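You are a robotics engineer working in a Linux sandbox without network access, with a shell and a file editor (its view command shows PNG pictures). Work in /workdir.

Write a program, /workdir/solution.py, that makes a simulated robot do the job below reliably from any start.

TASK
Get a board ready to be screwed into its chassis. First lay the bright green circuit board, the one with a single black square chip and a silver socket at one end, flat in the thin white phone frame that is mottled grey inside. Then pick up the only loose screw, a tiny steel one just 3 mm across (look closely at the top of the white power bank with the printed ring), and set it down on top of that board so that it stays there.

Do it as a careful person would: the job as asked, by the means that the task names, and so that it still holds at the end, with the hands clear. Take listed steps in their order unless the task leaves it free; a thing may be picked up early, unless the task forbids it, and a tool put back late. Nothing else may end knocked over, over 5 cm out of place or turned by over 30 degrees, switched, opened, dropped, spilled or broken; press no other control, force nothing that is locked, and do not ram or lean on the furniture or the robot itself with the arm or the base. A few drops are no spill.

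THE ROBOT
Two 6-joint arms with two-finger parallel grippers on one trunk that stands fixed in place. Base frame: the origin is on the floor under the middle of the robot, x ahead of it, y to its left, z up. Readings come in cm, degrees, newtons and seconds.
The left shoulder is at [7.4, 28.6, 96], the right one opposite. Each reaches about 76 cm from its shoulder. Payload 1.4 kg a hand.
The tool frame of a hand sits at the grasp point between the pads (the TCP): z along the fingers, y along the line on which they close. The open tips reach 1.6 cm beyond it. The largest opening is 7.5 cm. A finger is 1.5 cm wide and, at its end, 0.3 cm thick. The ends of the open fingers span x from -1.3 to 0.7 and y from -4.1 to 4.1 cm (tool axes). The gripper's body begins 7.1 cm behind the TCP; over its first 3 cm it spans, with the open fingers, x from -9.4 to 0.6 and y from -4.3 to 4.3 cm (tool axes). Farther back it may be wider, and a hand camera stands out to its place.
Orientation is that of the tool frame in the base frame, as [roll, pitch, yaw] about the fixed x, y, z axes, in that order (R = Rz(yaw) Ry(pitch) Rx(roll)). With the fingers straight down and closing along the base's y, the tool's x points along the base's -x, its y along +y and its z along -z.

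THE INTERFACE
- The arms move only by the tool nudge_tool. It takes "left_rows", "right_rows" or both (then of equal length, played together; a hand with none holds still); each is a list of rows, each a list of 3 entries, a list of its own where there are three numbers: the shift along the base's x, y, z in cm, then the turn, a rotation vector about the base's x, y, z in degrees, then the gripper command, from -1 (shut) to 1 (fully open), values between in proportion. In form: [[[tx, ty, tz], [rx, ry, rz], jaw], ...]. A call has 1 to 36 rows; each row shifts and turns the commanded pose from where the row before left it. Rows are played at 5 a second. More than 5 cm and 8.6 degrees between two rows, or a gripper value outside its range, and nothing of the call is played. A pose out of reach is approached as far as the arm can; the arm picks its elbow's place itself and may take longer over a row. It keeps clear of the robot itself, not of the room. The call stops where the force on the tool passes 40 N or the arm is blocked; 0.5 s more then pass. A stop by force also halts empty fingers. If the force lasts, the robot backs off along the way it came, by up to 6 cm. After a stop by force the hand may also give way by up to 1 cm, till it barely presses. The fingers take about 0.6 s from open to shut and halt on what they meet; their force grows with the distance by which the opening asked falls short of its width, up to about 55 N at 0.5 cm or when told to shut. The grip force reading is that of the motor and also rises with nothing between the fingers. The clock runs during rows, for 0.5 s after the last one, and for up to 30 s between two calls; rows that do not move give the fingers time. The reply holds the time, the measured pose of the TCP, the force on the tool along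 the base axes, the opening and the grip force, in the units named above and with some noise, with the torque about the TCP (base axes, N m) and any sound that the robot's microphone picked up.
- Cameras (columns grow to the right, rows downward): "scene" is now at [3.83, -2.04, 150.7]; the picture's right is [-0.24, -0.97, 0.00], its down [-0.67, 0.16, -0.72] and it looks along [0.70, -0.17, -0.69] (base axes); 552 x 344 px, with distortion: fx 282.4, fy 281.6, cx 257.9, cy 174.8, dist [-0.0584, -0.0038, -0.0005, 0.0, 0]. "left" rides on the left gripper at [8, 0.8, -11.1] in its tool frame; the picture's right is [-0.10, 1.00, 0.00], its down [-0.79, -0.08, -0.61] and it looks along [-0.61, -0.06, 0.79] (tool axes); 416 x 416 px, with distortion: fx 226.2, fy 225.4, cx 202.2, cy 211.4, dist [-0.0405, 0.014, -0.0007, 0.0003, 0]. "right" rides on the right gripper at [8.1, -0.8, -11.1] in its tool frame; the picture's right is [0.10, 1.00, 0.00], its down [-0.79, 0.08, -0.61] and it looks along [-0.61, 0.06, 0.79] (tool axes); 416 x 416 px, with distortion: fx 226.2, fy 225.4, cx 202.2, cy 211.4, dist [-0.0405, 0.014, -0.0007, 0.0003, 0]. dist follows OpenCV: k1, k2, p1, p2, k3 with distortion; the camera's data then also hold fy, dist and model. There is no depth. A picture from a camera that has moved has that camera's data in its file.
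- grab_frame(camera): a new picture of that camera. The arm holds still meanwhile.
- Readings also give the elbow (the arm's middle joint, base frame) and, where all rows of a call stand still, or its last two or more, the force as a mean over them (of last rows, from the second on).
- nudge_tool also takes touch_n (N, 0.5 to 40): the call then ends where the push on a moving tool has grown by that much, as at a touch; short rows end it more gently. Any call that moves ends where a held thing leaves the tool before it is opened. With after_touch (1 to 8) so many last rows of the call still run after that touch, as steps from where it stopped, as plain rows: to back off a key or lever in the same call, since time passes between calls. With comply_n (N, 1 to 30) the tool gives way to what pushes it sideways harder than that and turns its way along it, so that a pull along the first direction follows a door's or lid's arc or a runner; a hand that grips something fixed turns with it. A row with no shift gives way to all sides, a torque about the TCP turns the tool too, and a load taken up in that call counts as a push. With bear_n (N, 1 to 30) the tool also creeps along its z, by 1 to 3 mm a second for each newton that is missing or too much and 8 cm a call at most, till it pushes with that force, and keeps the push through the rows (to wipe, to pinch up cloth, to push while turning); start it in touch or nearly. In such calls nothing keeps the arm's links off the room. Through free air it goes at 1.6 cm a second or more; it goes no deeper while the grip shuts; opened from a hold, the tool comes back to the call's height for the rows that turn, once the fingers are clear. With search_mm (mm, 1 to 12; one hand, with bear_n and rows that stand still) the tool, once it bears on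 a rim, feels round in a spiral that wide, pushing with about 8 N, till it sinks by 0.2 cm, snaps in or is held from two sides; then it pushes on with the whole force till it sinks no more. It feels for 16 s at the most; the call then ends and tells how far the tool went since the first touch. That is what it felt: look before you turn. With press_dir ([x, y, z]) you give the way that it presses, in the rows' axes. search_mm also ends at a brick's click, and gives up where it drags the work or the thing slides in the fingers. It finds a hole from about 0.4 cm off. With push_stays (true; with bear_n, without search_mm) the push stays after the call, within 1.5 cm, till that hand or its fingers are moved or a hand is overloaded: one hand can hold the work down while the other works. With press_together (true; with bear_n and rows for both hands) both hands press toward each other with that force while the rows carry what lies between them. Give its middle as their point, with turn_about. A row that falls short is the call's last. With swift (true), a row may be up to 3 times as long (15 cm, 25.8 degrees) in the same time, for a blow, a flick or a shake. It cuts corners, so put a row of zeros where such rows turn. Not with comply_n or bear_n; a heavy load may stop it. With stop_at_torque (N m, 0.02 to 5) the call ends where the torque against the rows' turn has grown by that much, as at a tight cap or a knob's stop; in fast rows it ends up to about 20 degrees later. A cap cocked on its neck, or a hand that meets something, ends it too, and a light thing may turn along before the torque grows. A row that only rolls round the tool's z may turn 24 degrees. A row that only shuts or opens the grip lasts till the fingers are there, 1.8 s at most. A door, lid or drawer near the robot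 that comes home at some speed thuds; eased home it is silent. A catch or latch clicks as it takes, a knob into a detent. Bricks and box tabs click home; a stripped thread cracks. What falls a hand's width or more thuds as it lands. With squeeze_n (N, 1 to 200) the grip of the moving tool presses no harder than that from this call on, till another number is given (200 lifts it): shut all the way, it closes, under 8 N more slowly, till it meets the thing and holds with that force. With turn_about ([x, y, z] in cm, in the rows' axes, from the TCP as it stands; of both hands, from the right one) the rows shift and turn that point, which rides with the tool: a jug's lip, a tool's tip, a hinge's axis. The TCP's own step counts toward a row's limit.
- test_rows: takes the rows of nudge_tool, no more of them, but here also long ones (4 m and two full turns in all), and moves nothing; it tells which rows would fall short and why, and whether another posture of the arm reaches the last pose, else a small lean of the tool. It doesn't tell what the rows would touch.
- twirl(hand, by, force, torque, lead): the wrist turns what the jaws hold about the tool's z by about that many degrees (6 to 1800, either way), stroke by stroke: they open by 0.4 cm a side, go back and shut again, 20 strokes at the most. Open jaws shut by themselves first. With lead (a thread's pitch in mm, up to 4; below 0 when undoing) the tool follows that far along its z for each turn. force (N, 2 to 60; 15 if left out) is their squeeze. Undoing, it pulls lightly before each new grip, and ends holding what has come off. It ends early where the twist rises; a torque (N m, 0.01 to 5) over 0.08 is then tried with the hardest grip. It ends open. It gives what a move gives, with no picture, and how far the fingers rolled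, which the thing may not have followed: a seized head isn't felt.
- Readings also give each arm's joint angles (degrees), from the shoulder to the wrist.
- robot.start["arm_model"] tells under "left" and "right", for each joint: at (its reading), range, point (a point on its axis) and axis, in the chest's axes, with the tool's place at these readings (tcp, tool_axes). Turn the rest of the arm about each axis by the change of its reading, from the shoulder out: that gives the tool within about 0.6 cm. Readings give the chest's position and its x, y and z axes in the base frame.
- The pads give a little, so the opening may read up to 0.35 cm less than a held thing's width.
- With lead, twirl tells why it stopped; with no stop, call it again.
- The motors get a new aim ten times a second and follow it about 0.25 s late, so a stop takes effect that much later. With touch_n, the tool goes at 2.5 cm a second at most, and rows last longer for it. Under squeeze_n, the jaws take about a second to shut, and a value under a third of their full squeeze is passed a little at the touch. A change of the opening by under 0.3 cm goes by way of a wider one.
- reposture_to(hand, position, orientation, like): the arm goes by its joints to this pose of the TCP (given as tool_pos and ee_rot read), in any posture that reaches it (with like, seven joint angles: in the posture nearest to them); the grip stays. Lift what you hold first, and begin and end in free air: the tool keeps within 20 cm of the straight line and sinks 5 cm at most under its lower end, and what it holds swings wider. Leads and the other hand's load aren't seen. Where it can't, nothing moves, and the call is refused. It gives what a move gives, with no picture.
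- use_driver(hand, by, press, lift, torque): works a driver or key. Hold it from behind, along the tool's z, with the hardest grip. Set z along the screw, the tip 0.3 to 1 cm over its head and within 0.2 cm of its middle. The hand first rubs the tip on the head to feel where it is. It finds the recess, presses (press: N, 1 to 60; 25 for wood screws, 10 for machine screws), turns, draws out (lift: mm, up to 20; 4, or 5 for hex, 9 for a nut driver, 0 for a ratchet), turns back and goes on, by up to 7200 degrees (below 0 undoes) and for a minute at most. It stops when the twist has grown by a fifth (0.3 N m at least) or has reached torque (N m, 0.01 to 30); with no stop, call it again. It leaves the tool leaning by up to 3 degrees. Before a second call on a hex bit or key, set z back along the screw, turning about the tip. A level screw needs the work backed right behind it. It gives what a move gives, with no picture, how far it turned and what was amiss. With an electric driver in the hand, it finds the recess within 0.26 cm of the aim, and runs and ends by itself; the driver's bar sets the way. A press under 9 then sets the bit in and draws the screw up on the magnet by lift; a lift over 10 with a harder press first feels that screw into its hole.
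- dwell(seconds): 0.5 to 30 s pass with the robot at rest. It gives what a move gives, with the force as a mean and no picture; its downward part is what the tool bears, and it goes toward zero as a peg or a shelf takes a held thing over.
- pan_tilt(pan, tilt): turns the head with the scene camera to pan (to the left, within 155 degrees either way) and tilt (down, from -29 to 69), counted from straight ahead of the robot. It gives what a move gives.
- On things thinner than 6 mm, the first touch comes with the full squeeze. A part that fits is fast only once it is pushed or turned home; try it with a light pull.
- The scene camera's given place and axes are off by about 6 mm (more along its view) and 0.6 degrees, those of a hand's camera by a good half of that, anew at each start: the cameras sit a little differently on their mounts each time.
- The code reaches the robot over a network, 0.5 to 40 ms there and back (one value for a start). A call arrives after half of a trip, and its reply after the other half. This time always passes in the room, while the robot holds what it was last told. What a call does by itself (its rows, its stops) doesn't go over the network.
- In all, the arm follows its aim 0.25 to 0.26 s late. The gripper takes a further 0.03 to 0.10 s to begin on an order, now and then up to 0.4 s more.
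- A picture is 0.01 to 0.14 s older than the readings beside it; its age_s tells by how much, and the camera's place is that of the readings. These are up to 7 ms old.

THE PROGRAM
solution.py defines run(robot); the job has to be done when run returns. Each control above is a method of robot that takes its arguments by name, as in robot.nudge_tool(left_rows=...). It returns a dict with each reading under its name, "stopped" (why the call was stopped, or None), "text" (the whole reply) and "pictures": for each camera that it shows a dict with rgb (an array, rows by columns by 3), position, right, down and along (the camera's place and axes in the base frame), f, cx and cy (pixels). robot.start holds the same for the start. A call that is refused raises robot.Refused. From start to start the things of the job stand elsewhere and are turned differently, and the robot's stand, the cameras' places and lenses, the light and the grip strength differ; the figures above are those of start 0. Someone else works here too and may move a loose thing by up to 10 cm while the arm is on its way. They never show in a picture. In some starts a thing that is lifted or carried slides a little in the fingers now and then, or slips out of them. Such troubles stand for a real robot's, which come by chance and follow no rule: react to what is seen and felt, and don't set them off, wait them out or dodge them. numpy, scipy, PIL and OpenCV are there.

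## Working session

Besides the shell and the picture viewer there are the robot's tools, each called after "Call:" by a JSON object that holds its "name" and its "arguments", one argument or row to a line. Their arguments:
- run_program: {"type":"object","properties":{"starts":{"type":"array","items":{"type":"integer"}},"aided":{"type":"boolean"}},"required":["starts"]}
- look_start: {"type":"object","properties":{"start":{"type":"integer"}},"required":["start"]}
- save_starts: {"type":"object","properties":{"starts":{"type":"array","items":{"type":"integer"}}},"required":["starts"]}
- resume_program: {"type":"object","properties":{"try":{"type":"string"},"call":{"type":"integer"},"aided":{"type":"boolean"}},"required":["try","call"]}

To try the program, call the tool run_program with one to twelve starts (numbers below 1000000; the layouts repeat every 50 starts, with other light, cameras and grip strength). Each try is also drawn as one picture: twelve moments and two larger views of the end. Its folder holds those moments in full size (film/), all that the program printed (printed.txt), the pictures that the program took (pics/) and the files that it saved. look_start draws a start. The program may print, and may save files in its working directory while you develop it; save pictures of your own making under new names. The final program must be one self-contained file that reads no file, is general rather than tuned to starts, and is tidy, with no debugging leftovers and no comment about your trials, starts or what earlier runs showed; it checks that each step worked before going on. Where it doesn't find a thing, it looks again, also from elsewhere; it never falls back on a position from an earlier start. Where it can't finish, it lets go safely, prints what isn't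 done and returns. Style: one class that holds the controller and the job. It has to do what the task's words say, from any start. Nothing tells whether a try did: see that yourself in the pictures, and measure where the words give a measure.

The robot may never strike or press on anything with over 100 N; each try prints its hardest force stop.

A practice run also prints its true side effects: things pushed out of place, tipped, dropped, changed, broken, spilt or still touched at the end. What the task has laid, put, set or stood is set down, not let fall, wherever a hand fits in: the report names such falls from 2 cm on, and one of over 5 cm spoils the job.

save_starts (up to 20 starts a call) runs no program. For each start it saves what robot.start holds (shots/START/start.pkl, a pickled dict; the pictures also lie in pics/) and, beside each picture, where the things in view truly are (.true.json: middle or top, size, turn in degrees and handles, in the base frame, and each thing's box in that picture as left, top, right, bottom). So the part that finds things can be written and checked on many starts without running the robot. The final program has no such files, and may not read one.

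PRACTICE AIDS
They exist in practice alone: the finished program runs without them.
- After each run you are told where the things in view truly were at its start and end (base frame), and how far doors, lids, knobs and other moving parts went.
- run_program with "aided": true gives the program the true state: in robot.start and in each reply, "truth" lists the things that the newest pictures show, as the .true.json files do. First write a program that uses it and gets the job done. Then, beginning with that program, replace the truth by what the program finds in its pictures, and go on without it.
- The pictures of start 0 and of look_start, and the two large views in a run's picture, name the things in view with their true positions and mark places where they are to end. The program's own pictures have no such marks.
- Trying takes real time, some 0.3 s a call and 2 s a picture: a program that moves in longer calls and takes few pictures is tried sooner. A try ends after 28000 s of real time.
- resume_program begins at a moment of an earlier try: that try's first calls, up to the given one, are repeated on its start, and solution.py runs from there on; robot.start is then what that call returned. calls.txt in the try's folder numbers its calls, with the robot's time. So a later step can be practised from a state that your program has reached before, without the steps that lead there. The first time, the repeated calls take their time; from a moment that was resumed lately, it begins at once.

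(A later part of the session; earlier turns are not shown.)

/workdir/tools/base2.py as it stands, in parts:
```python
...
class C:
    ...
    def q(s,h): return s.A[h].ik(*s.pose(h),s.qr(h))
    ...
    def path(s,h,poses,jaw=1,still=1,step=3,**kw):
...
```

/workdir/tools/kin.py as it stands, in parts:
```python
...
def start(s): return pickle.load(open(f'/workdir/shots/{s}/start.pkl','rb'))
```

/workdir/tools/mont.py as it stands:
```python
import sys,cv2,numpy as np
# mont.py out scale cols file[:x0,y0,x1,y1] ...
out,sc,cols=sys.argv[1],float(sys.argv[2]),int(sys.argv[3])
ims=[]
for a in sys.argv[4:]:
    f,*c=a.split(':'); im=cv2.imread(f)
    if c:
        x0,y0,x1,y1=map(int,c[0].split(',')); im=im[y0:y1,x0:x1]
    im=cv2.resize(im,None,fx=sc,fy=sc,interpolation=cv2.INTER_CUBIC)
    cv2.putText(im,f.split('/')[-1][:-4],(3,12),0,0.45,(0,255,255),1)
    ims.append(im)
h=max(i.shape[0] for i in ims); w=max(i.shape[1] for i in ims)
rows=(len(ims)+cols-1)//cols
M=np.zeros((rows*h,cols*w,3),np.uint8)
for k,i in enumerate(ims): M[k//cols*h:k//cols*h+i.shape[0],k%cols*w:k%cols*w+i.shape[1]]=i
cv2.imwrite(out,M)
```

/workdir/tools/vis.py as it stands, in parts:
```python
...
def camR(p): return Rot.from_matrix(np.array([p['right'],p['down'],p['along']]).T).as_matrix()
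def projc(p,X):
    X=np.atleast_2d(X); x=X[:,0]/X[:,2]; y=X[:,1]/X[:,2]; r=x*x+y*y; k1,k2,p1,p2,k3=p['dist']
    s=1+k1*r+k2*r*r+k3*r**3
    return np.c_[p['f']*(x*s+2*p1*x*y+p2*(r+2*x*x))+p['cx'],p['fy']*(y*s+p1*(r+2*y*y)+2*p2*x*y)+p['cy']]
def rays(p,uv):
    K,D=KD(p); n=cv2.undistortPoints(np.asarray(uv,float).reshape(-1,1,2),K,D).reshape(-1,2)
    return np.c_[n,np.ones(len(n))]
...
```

Call:
{"name": "run_program", "arguments": {
  "starts": [0,5]
}}

```text
start 0: the program ran to its end; ended at 65 s after 37 calls; force stops 0; side effects: none; picture: runs/005_start0/film.png
truly, at the start (base frame, cm): charging board middle [44.2, -21.7, 76.3], turned -178.0 degrees; white phone frame middle [68.2, -15.0, 76.3], turned 47.0 degrees; wireless power bank middle [52.9, 10.0, 76.9], turned 0.0 degrees; power bank button middle [55.4, 1.9, 77.9], slid to -0.0 (shut 0.0, open 0.2)
truly, at the end (base frame, cm): charging board middle [44.2, -21.7, 76.3], turned -178.0 degrees; white phone frame middle [68.2, -15.0, 76.3], turned 47.0 degrees; power bank button middle [55.4, 1.9, 77.9], slid to -0.0 (shut 0.0, open 0.2); wireless power bank middle [52.9, 10.0, 76.9], turned 0.0 degrees; red opened phone middle [73.5, 2.0, 76.4], turned -90.0 degrees; hot plate dial middle [88.5, -12.8, 78.8], turned to -50.0 degrees (shut -50.0, open 50.0)
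truly, parts that move: power bank button slides from 0 (shut) to 2 (open) mm: -0 at the start, -0 to -0 on the way, -0 at the end; hot plate dial turns from -50 (shut) to 50 (open) degrees: -50 at the start, -50 to -50 on the way, -50 at the end
.1] F [-6.8, -1.1, 0.3] T [0.06, -0.04, 0.01] op 7.5 0.0 None 1.9
q0 [ 9.78 48.86 57.9  73.23 90.    9.78]
step 0.00 [-0.2  -1.05  1.01 -0.71 -0.28 -0.3 ] [-6.7, -0.7, -0.8]
step 0.25 [-0.11 -0.78  0.38 -0.43 -0.13 -0.31] [-1.9, -1.0, 0.5]
step 0.50 [-0.1  -0.86  0.19 -0.35 -0.08 -0.1 ] [-3.9, -1.8, -0.5]
step 0.75 [-0.23 -0.62  0.13 -0.26 -0.31 -0.33] [-3.3, -1.4, -0.2]
step 1.00 [-0.29 -0.7  -0.18 -0.26 -0.32 -0.4 ] [0.8, -0.1, 0.6]
step 1.25 [-0.23 -0.78  0.1  -0.33 -0.24 -0.44] [-1.7, -1.2, 0.8]
step 1.50 [-0.18 -0.87  0.12 -0.46 -0.3  -0.39] [-0.4, -0.1, 1.1]
step 1.75 [-0.16 -0.64  0.02 -0.15 -0.18 -0.48] [4.2, -1.2, 0.4]
step 2.00 [-0.17 -0.66 -0.06 -0.22 -0.29 -0.1 ] [1.3, -0.5, 0.7]
step 1.75 [-0.03 -0.37  0.19 -0.24 -0.1   0.14] [-2.0, -0.7, 0.5]
step 1.50 [ 0.18 -0.16  0.54 -0.46  0.14  0.35] [-3.7, -0.9, -0.5]
step 1.25 [ 0.29  0.    0.54 -0.09  0.36  0.26] [-2.9, 0.0, -1.2]
step 1.00 [ 0.34  0.25  0.66 -0.09  0.29  0.32] [-2.7, 0.5, -1.5]
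step 0.75 [0.31 0.48 0.1  0.21 0.19 0.39] [-1.1, -0.3, -1.2]
step 0.50 [ 0.14  0.75 -0.12  0.34  0.16  0.34] [-2.5, 0.4, -1.1]
step 0.25 [ 0.22  0.81 -0.18  0.02  0.21  0.31] [6.9, 2.3, -0.7]
step 0.00 [0.25 0.9  0.05 0.21 0.2  0.45] [-1.0, -0.4, -1.7]
step -0.25 [0.32 0.97 0.01 0.11 0.49 0.62] [-0.8, 0.0, -2.5]
step -0.50 [ 0.19  0.77  0.3  -0.23  0.2   0.19] [9.4, 1.7, 0.5]
step -0.75 [ 0.29  0.9   0.38 -0.01  0.31  0.39] [3.0, 1.0, -0.8]
step -1.00 [0.28 0.87 0.39 0.02 0.37 0.47] [-1.0, 0.3, -2.1]
step -0.75 [ 0.07  0.67 -0.03 -0.02  0.1   0.27] [2.7, 0.6, -0.9]
step -0.50 [-0.11  0.4   0.02 -0.14 -0.11 -0.01] [-5.6, -1.1, -1.6]
step -0.25 [-0.12  0.18 -0.26 -0.34 -0.06 -0.12] [2.5, 0.0, 0.7]
step 0.00 [-0.13 -0.14  0.2  -0.09 -0.2  -0.23] [-3.0, -1.0, -0.7]
dither 1.5 8 [ 0.05  0.2  -0.17 -0.01  0.1  -0.05] [ 48.05 -21.99  87.92]
dither 1.5 12 [ 0.01  0.01  0.05 -0.06 -0.    0.01] [ 48.   -21.99  87.97]
dither -1.5 8 [ 0.   -0.1   0.03 -0.01  0.12  0.  ] [ 48.01 -22.03  88.06]
dither 1 6 [ 0.01  0.12  0.33 -0.33  0.08 -0.09] [ 47.98 -22.03  87.77]
dither -1 6 [ 0.12 -0.04  0.22  0.05  0.16  0.02] [ 47.88 -21.98  87.95]
dither 2 16 [ 0.15  0.04  0.07 -0.3   0.13 -0.05] [ 48.07 -21.92  87.92]
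dither slow 1.2 6 [ 0.03  0.11 -0.38  0.39  0.08  0.03] [ 47.99 -22.    88.09]
dither slow -1.2 6 [-0.05 -0.03 -0.47  0.31  0.03 -0.15] [ 48.09 -22.04  88.22]
dither slow 1.2 10 [ 0.   -0.04  0.07 -0.05 -0.1   0.  ] [ 47.99 -21.97  88.  ]
wait [ 0.   -0.01  0.01 -0.02 -0.1   0.  ] [ 0.   -0.01 -0.01 -0.   -0.1   0.  ]

start 5: the program ran to its end; ended at 66 s after 37 calls; force stops 0; side effects: none; picture: runs/005_start5/film.png
truly, at the start (base frame, cm): charging board middle [49.2, -19.9, 76.3], turned 150.0 degrees; white phone frame middle [56.6, -4.7, 76.3], turned -165.0 degrees; wireless power bank middle [47.9, 15.0, 76.9], turned 0.0 degrees; power bank button middle [50.4, 6.9, 77.9], slid to -0.0 (shut 0.0, open 0.2); red opened phone middle [68.5, 7.0, 76.4], turned -90.0 degrees
truly, at the end (base frame, cm): charging board middle [49.2, -19.9, 76.3], turned 150.0 degrees; white phone frame middle [56.6, -4.7, 76.3], turned -165.0 degrees; wireless power bank middle [47.9, 15.0, 76.9], turned 0.0 degrees; power bank button middle [50.4, 6.9, 77.9], slid to -0.0 (shut 0.0, open 0.2); red opened phone middle [68.5, 7.0, 76.4], turned -90.0 degrees; hot plate dial middle [83.5, -7.8, 78.8], turned to -50.0 degrees (shut -50.0, open 50.0); battery charger middle [87.5, -25.0, 77.4], turned -90.0 degrees; charger lid middle [88.6, -24.9, 79.3], turned to -0.0 degrees (shut 0.0, open 105.0); cordless soldering iron middle [84.2, -46.5, 78.6], turned 0.0 degrees; soldering iron rest middle [82.4, -46.5, 77.4], turned 0.0 degrees
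truly, parts that move: power bank button slides from 0 (shut) to 2 (open) mm: -0 at the start, -0 to -0 on the way, -0 at the end; hot plate dial turns from -50 (shut) to 50 (open) degrees: -50 at the start, -50 to -50 on the way, -50 at the end; charger lid turns from 0 (shut) to 105 (open) degrees: -0 at the start, -0 to -0 on the way, -0 at the end
, -0.6] T [0.02, -0.03, 0.02] op 7.49 0.1 None 3.3
q0 [ 9.78 48.91 57.85 73.23 89.99  9.78]
step 0.00 [-0.23 -1.14  0.82 -0.32 -0.2  -0.43] [-6.3, -1.5, -1.5]
step 0.25 [-0.13 -0.69  0.09 -0.02 -0.07 -0.53] [-2.0, -0.4, -0.1]
step 0.50 [-0.32 -0.78  0.08 -0.18 -0.41 -0.32] [-0.3, -1.2, 1.1]
step 0.75 [-0.19 -0.63 -0.15  0.05 -0.21 -0.4 ] [-4.3, -0.4, 0.6]
step 1.00 [-0.14 -0.65 -0.5  -0.06 -0.1  -0.54] [-0.9, -0.2, 0.9]
step 1.25 [-0.15 -0.61  0.13 -0.11 -0.13 -0.17] [-3.8, -1.8, -0.8]
step 1.50 [-0.15 -0.5  -0.25  0.18 -0.13 -0.27] [-5.0, -1.8, -0.1]
step 1.75 [-0.34 -0.54 -0.51  0.05 -0.34 -0.46] [-1.2, -0.6, 0.6]
step 2.00 [-0.24 -0.52 -0.3  -0.22 -0.14 -0.47] [0.9, 0.0, 0.5]
step 1.75 [-0.08 -0.35  0.15 -0.31  0.05 -0.21] [-0.2, 0.5, 0.1]
step 1.50 [ 0.   -0.02 -0.14 -0.14  0.11 -0.02] [2.8, 0.7, -0.4]
step 1.25 [ 0.15  0.18  0.09 -0.06  0.2   0.23] [-0.1, 0.3, -1.1]
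step 1.00 [ 0.31  0.41  0.05 -0.01  0.46  0.4 ] [3.0, 1.5, 0.2]
step 0.75 [ 0.11  0.59 -0.11  0.19  0.12  0.3 ] [2.1, 1.1, -0.1]
step 0.50 [ 0.16  0.79 -0.38  0.04  0.16 -0.05] [4.0, 0.6, -0.2]
step 0.25 [ 0.31  1.17 -0.6   0.64  0.41  0.21] [-0.8, 1.2, -1.5]
step 0.00 [ 0.16  1.06 -0.55  0.23  0.17  0.26] [4.3, 1.4, 0.6]
step -0.25 [ 0.26  0.94 -0.53  0.38  0.45  0.46] [5.1, 1.9, 0.0]
step -0.50 [ 0.19  1.14 -0.43  0.44  0.25  0.09] [-4.7, -0.1, -0.6]
step -0.75 [ 0.28  1.17 -0.35  0.54  0.19  0.28] [3.7, 0.5, 0.0]
step -1.00 [ 0.26  0.73  0.24 -0.    0.31  0.36] [-3.1, 0.6, -2.2]
step -0.75 [ 0.1   0.54 -0.18 -0.15  0.06  0.1 ] [3.6, 1.5, 0.0]
step -0.50 [-0.09  0.07  0.3  -0.36  0.03 -0.09] [-3.7, -0.7, -1.0]
step -0.25 [-0.09 -0.1  -0.14  0.04  0.   -0.19] [-3.6, 0.1, -0.5]
step 0.00 [-0.18 -0.4  -0.27 -0.28 -0.25 -0.38] [2.2, -0.3, 0.0]
dither 1.5 8 [-0.04 -0.03  0.3  -0.19 -0.12 -0.24] [ 47.95 -22.02  87.9 ]
dither 1.5 12 [-0.12  0.09  0.23  0.08 -0.07 -0.32] [ 47.87 -22.12  87.86]
dither -1.5 8 [ 0.09  0.05  0.14 -0.29  0.02 -0.11] [ 48.04 -21.94  87.89]
dither 1 6 [ 0.08  0.33 -0.67  0.55  0.07 -0.12] [ 48.01 -21.97  88.05]
dither -1 6 [ 0.04  0.31 -0.33  0.15  0.18  0.04] [ 48.04 -22.01  87.91]
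dither 2 16 [ 0.03  0.24 -0.77  0.45  0.12 -0.07] [ 48.12 -22.    88.14]
dither slow 1.2 6 [-0.01  0.37  0.02  0.14  0.11 -0.01] [ 47.89 -22.06  87.74]
dither slow -1.2 6 [ 0.07  0.45 -0.33  0.49 -0.   -0.23] [ 47.87 -21.99  87.84]
dither slow 1.2 10 [-0.01  0.34  0.15 -0.06  0.13 -0.21] [ 47.92 -22.08  87.7 ]
wait [-0.    0.34  0.12 -0.03  0.13 -0.2 ] [-0.    0.37  0.05  0.01  0.13 -0.21]
```

```bash
cd /workdir; python3 tools/mont.py view/a.png 2.2 2 shots/7/pics/000_right.png:0,150,416,340 shots/16/pics/000_right.png:0,150,416,340 shots/13/pics/000_right.png:0,150,416,340 shots/17/pics/000_left.png:0,150,416,340; python3 - <<'E'
import sys; sys.path.insert(0,'/workdir/tools')
from kin import *
from vis import *
np.set_printoptions(precision=3,suppress=True,linewidth=200)
for s in range(5):
    d=start(s)
    for h in ('left','right'):
        p=d['pictures'][h]; R=Rot.from_euler('xyz',d[h+'_ee_rot'],degrees=True).as_matrix()
        print(s,h,R.T@(p['position']-d[h+'_tool_pos']),R.T@p['along'],R.T@p['right'],p['f'],p['cx'],p['cy'],p['dist'][:2])
E
```

```text
0 left [  8.002   0.79  -11.14 ] [-0.61  -0.061  0.79 ] [-0.099  0.995  0.   ] 226.2 202.2 211.4 [-0.041  0.014]
0 right [  8.062  -0.761 -11.187] [-0.611  0.059  0.79 ] [ 0.096  0.995 -0.   ] 226.2 202.2 211.4 [-0.041  0.014]
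1 left [  8.069   0.782 -11.085] [-0.61 -0.06  0.79] [-0.097  0.995  0.   ] 226.2 202.2 211.4 [-0.041  0.014]
1 right [  8.07   -0.782 -11.176] [-0.61   0.059  0.79 ] [0.098 0.995 0.   ] 226.2 202.2 211.4 [-0.041  0.014]
2 left [  8.012   0.784 -11.124] [-0.611 -0.059  0.789] [-0.097  0.995 -0.001] 226.2 202.2 211.4 [-0.041  0.014]
2 right [  8.04   -0.727 -11.175] [-0.61   0.061  0.79 ] [ 0.099  0.995 -0.   ] 226.2 202.2 211.4 [-0.041  0.014]
3 left [  8.054   0.811 -11.113] [-0.61  -0.059  0.79 ] [-0.097  0.995 -0.   ] 226.2 202.2 211.4 [-0.041  0.014]
3 right [  8.032  -0.822 -11.198] [-0.608  0.06   0.791] [0.098 0.995 0.   ] 226.2 202.2 211.4 [-0.041  0.014]
4 left [  8.024   0.764 -11.154] [-0.609 -0.058  0.791] [-0.096  0.995 -0.   ] 226.2 202.2 211.4 [-0.041  0.014]
4 right [  8.026  -0.759 -11.205] [-0.61   0.061  0.79 ] [ 0.099  0.995 -0.   ] 226.2 202.2 211.4 [-0.041  0.014]
```

View /workdir/view/a.png

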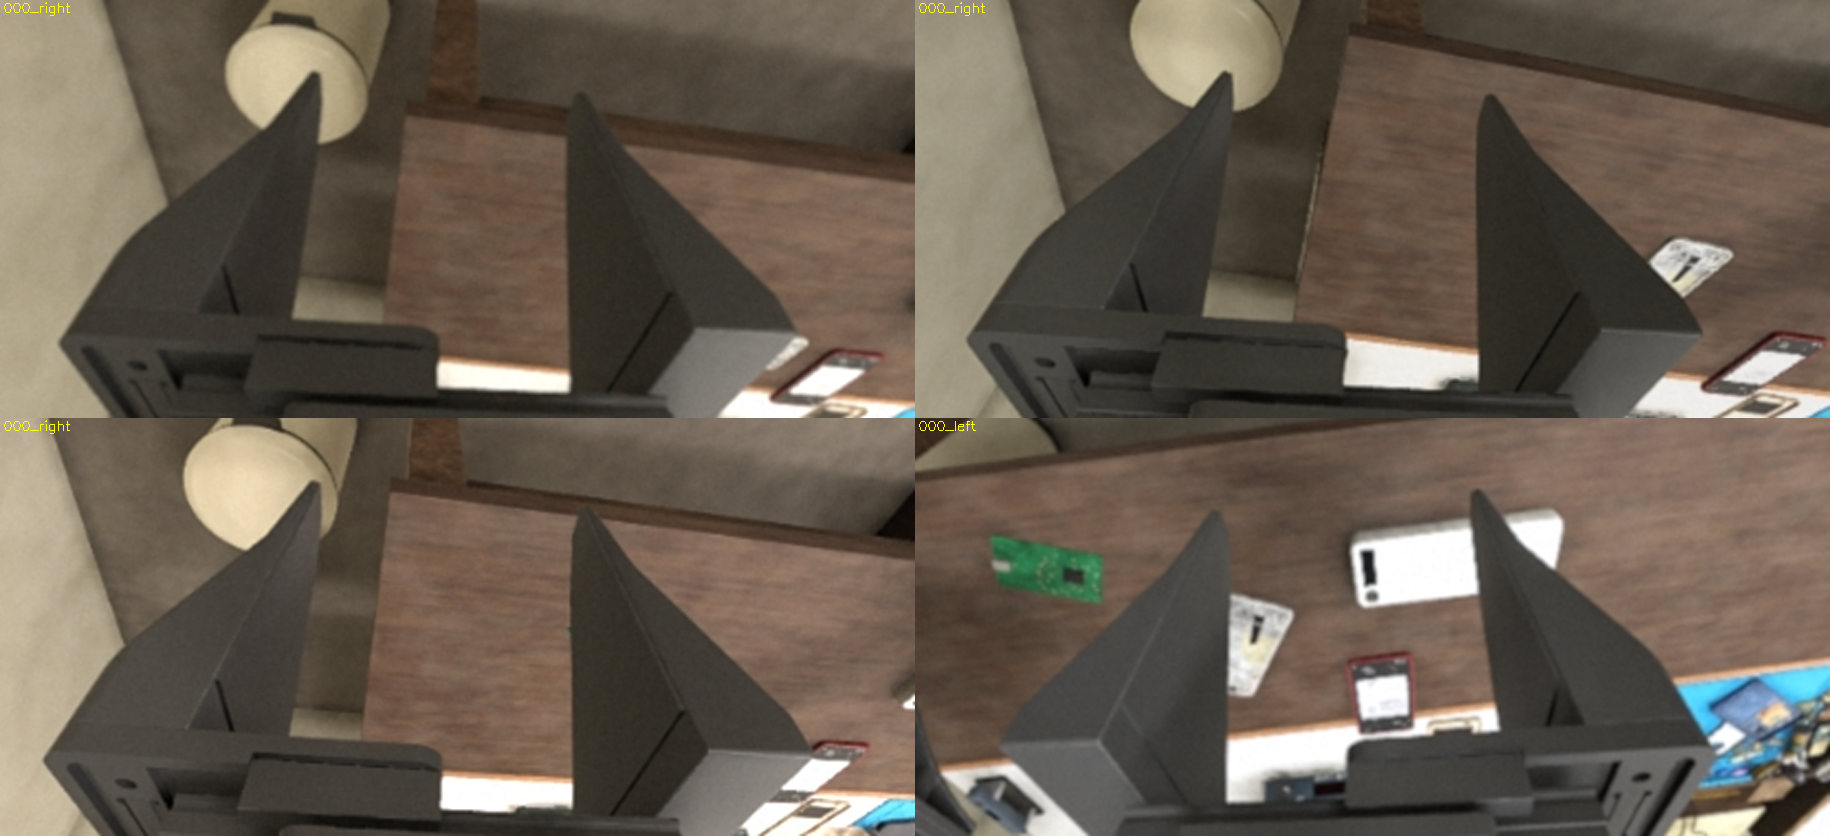

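```bash
cd /workdir; cat > /tmp/f.py <<'E'
import sys; sys.path.insert(0,'/workdir/tools')
from kin import start
from vis import *
np.set_printoptions(precision=2,suppress=True,linewidth=200)
data=[]
for s in range(40):
    d=start(s)
    for h in ('left','right'):
        p=d['pictures'][h]; R=Rot.from_euler('xyz',d[h+'_ee_rot'],degrees=True).as_matrix()
        data.append((s,h,p,R.T@camR(p),R.T@(p['position']-d[h+'_tool_pos']),d[h+'_opening']))
for h in ('left','right'): print(h,np.mean([x[4] for x in data if x[1]==h],0),np.mean([x[3] for x in data if x[1]==h],0).T)
s,h,p,C,c,op=data[1]
def bp(uv,ax,val):
    d=rays(p,uv)@C.T; return c+d*((val-c[ax])/d[:,ax])[:,None]
O=bp([(263,188),(268,197),(277,213),(300,238),(330,266)],0,0.5)-[0,3.75,0]
I=bp([(259.5,188),(257,197),(256,212),(256,240),(257,275)],1,3.75)-[0,3.75,0]
print(O,I)
def measure(p,C,c,op,M,rng):
    im=cv2.GaussianBlur(p['rgb'].astype(np.float32),(0,0),0.7); out=[]
    for sg in (1,-1):
        for k,(a,b) in enumerate(zip(M[:-1],M[1:])):
            n=int(np.clip(np.linalg.norm(a-b)*4,3,6)); t=(np.arange(n)+.5)/n
            P=(a+(b-a)*t[:,None]+[0,op/2,0])*[1,sg,1]; u=projc(p,(P-c)@C); tt=projc(p,(P+.01*(b-a)*[1,sg,1]-c)@C)-u
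            nn=np.c_[tt[:,1],-tt[:,0]]*sg; nn/=np.linalg.norm(nn,axis=1)[:,None]
            S=np.arange(-rng-1,rng+1.01,.25); q=u[:,None]+nn[:,None]*S[None,:,None]
            v=np.stack([map_coordinates(im[...,j],[q[...,1],q[...,0]],order=1) for j in range(3)],-1)
            v=np.stack([v.mean(-1),2.5*(v[...,0]-v[...,2])],-1)
            g=np.linalg.norm(v[:,8:]-v[:,:-8],axis=-1); sc=S[4:-4]; kk=g.argmax(1)
            w=np.clip(g-0.5*g.max(1)[:,None],0,None)*(np.abs(sc[None]-sc[kk][:,None])<2.5); off=(w*sc).sum(1)/(w.sum(1)+1e-9)
            for j in range(n):
                if g[j].max()>14: out.append((sg,k,t[j],*(u[j]+nn[j]*off[j]),*nn[j]))
    return np.array(out)
def res(p,C,c,op,M,E):
    k=E[:,1].astype(int); P=(M[k]+(M[k+1]-M[k])*E[:,2:3]+[0,op/2,0]); P[:,1]*=E[:,0]
    return ((projc(p,(P-c)@C)-E[:,3:5])*E[:,5:7]).sum(1)
M=np.vstack([I[::-1],O]); dc=np.zeros((80,3))
for it in range(5):
    Es=[];rms=[]
    for i,(s,h,p,C,c,op) in enumerate(data):
        for rng in ((8,5,3) if it<2 else (3,)):
            E=measure(p,C,c+dc[i],op,M,rng)
            r=least_squares(lambda x:res(p,C,c+x,op,M,E),dc[i],loss='cauchy',f_scale=.5); dc[i]=r.x
        Es.append(E); rms.append(np.median(np.abs(r.fun)))
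    print('mean',dc[::2].mean(0),dc[1::2].mean(0),'sd',dc.std(0),'res',np.mean(rms),np.max(rms))
    dc-=dc.mean(0)
    def mk(x):
        N=M.copy(); N[:5,0]+=x[:5]; N[5:,1]+=x[5:10]; N[4:6,2]+=x[10]; return N
    r=least_squares(lambda x:np.concatenate([res(d[2],d[3],d[4]+dc[i],d[5],mk(x),Es[i]) for i,d in enumerate(data)]+[x*1]),np.zeros(11),loss='cauchy',f_scale=.5)
    M=mk(r.x)
print(M); print(dc[:10]); np.save('/workdir/tools/finger.npy',M)
ims=[]
for i in (1,8,14,35):
    s,h,p,C,c,op=data[i]; v=cv2.resize(p['rgb'][...,::-1],None,fx=4,fy=4,interpolation=cv2.INTER_CUBIC)
    for sg in (1,-1):
        u=projc(p,((M+[0,op/2,0])*[1,sg,1]-c-dc[i])@C); cv2.polylines(v,[np.round((u+.5)*4-.5).astype(np.int32)],False,(0,0,255),1)
    ims.append(v[640:1100,400:1300])
cv2.imwrite('/workdir/view/a.png',np.vstack([np.hstack(ims[:2]),np.hstack(ims[2:])]))
E
python3 /tmp/f.py
```

```text
left [  8.04   0.79 -11.12] [[-0.1   1.    0.  ]
 [-0.79 -0.08 -0.61]
 [-0.61 -0.06  0.79]]
right [  8.04  -0.79 -11.18] [[ 0.1   1.    0.  ]
 [-0.79  0.08 -0.61]
 [-0.61  0.06  0.79]]
[[ 0.5   0.29  1.63]
 [ 0.5   0.38  0.58]
 [ 0.5   0.53 -1.04]
 [ 0.5   1.21 -3.02]
 [ 0.5   2.02 -4.75]] [[ 0.57  0.    1.48]
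 [-0.13  0.    1.45]
 [-0.92  0.    0.8 ]
 [-2.08  0.   -0.7 ]
 [-3.27  0.   -2.59]]
mean [-0.19  0.05 -0.49] [-0.14  0.   -0.33] sd [0.28 0.18 0.37] res 0.34136054929420456 0.47763393078821786
mean [-0.05  0.05 -0.08] [-0.02  0.    0.06] sd [0.29 0.18 0.37] res 0.3228425426662429 0.7548132906114248
mean [-0.02  0.06 -0.08] [ 0.02 -0.01  0.06] sd [0.29 0.19 0.37] res 0.23685809960871557 0.37712263058012235
mean [-0.02  0.06 -0.07] [ 0.02 -0.01  0.08] sd [0.29 0.19 0.37] res 0.2313738991445824 0.4018777014342112
mean [-0.02  0.06 -0.06] [ 0.02 -0.01  0.08] sd [0.29 0.19 0.37] res 0.22647754655437247 0.40527300047616466
[[-3.41  0.   -2.59]
 [-2.24  0.   -0.7 ]
 [-1.13  0.    0.8 ]
 [-0.46  0.    1.45]
 [ 0.64  0.    1.44]
 [ 0.5   0.35  1.6 ]
 [ 0.5   0.53  0.58]
 [ 0.5   0.82 -1.04]
 [ 0.5   1.64 -3.02]
 [ 0.5   2.36 -4.75]]
[[ 0.01 -0.21 -0.01]
 [-0.21  0.08  0.1 ]
 [-0.01  0.32  0.05]
 [-0.08 -0.1   0.3 ]
 [-0.13 -0.04 -0.06]
 [-0.27 -0.17  0.56]
 [-0.26 -0.18  0.16]
 [-0.12 -0.05 -0.21]
 [-0.31 -0.07  0.17]
 [-0.09 -0.07 -0.12]]
```

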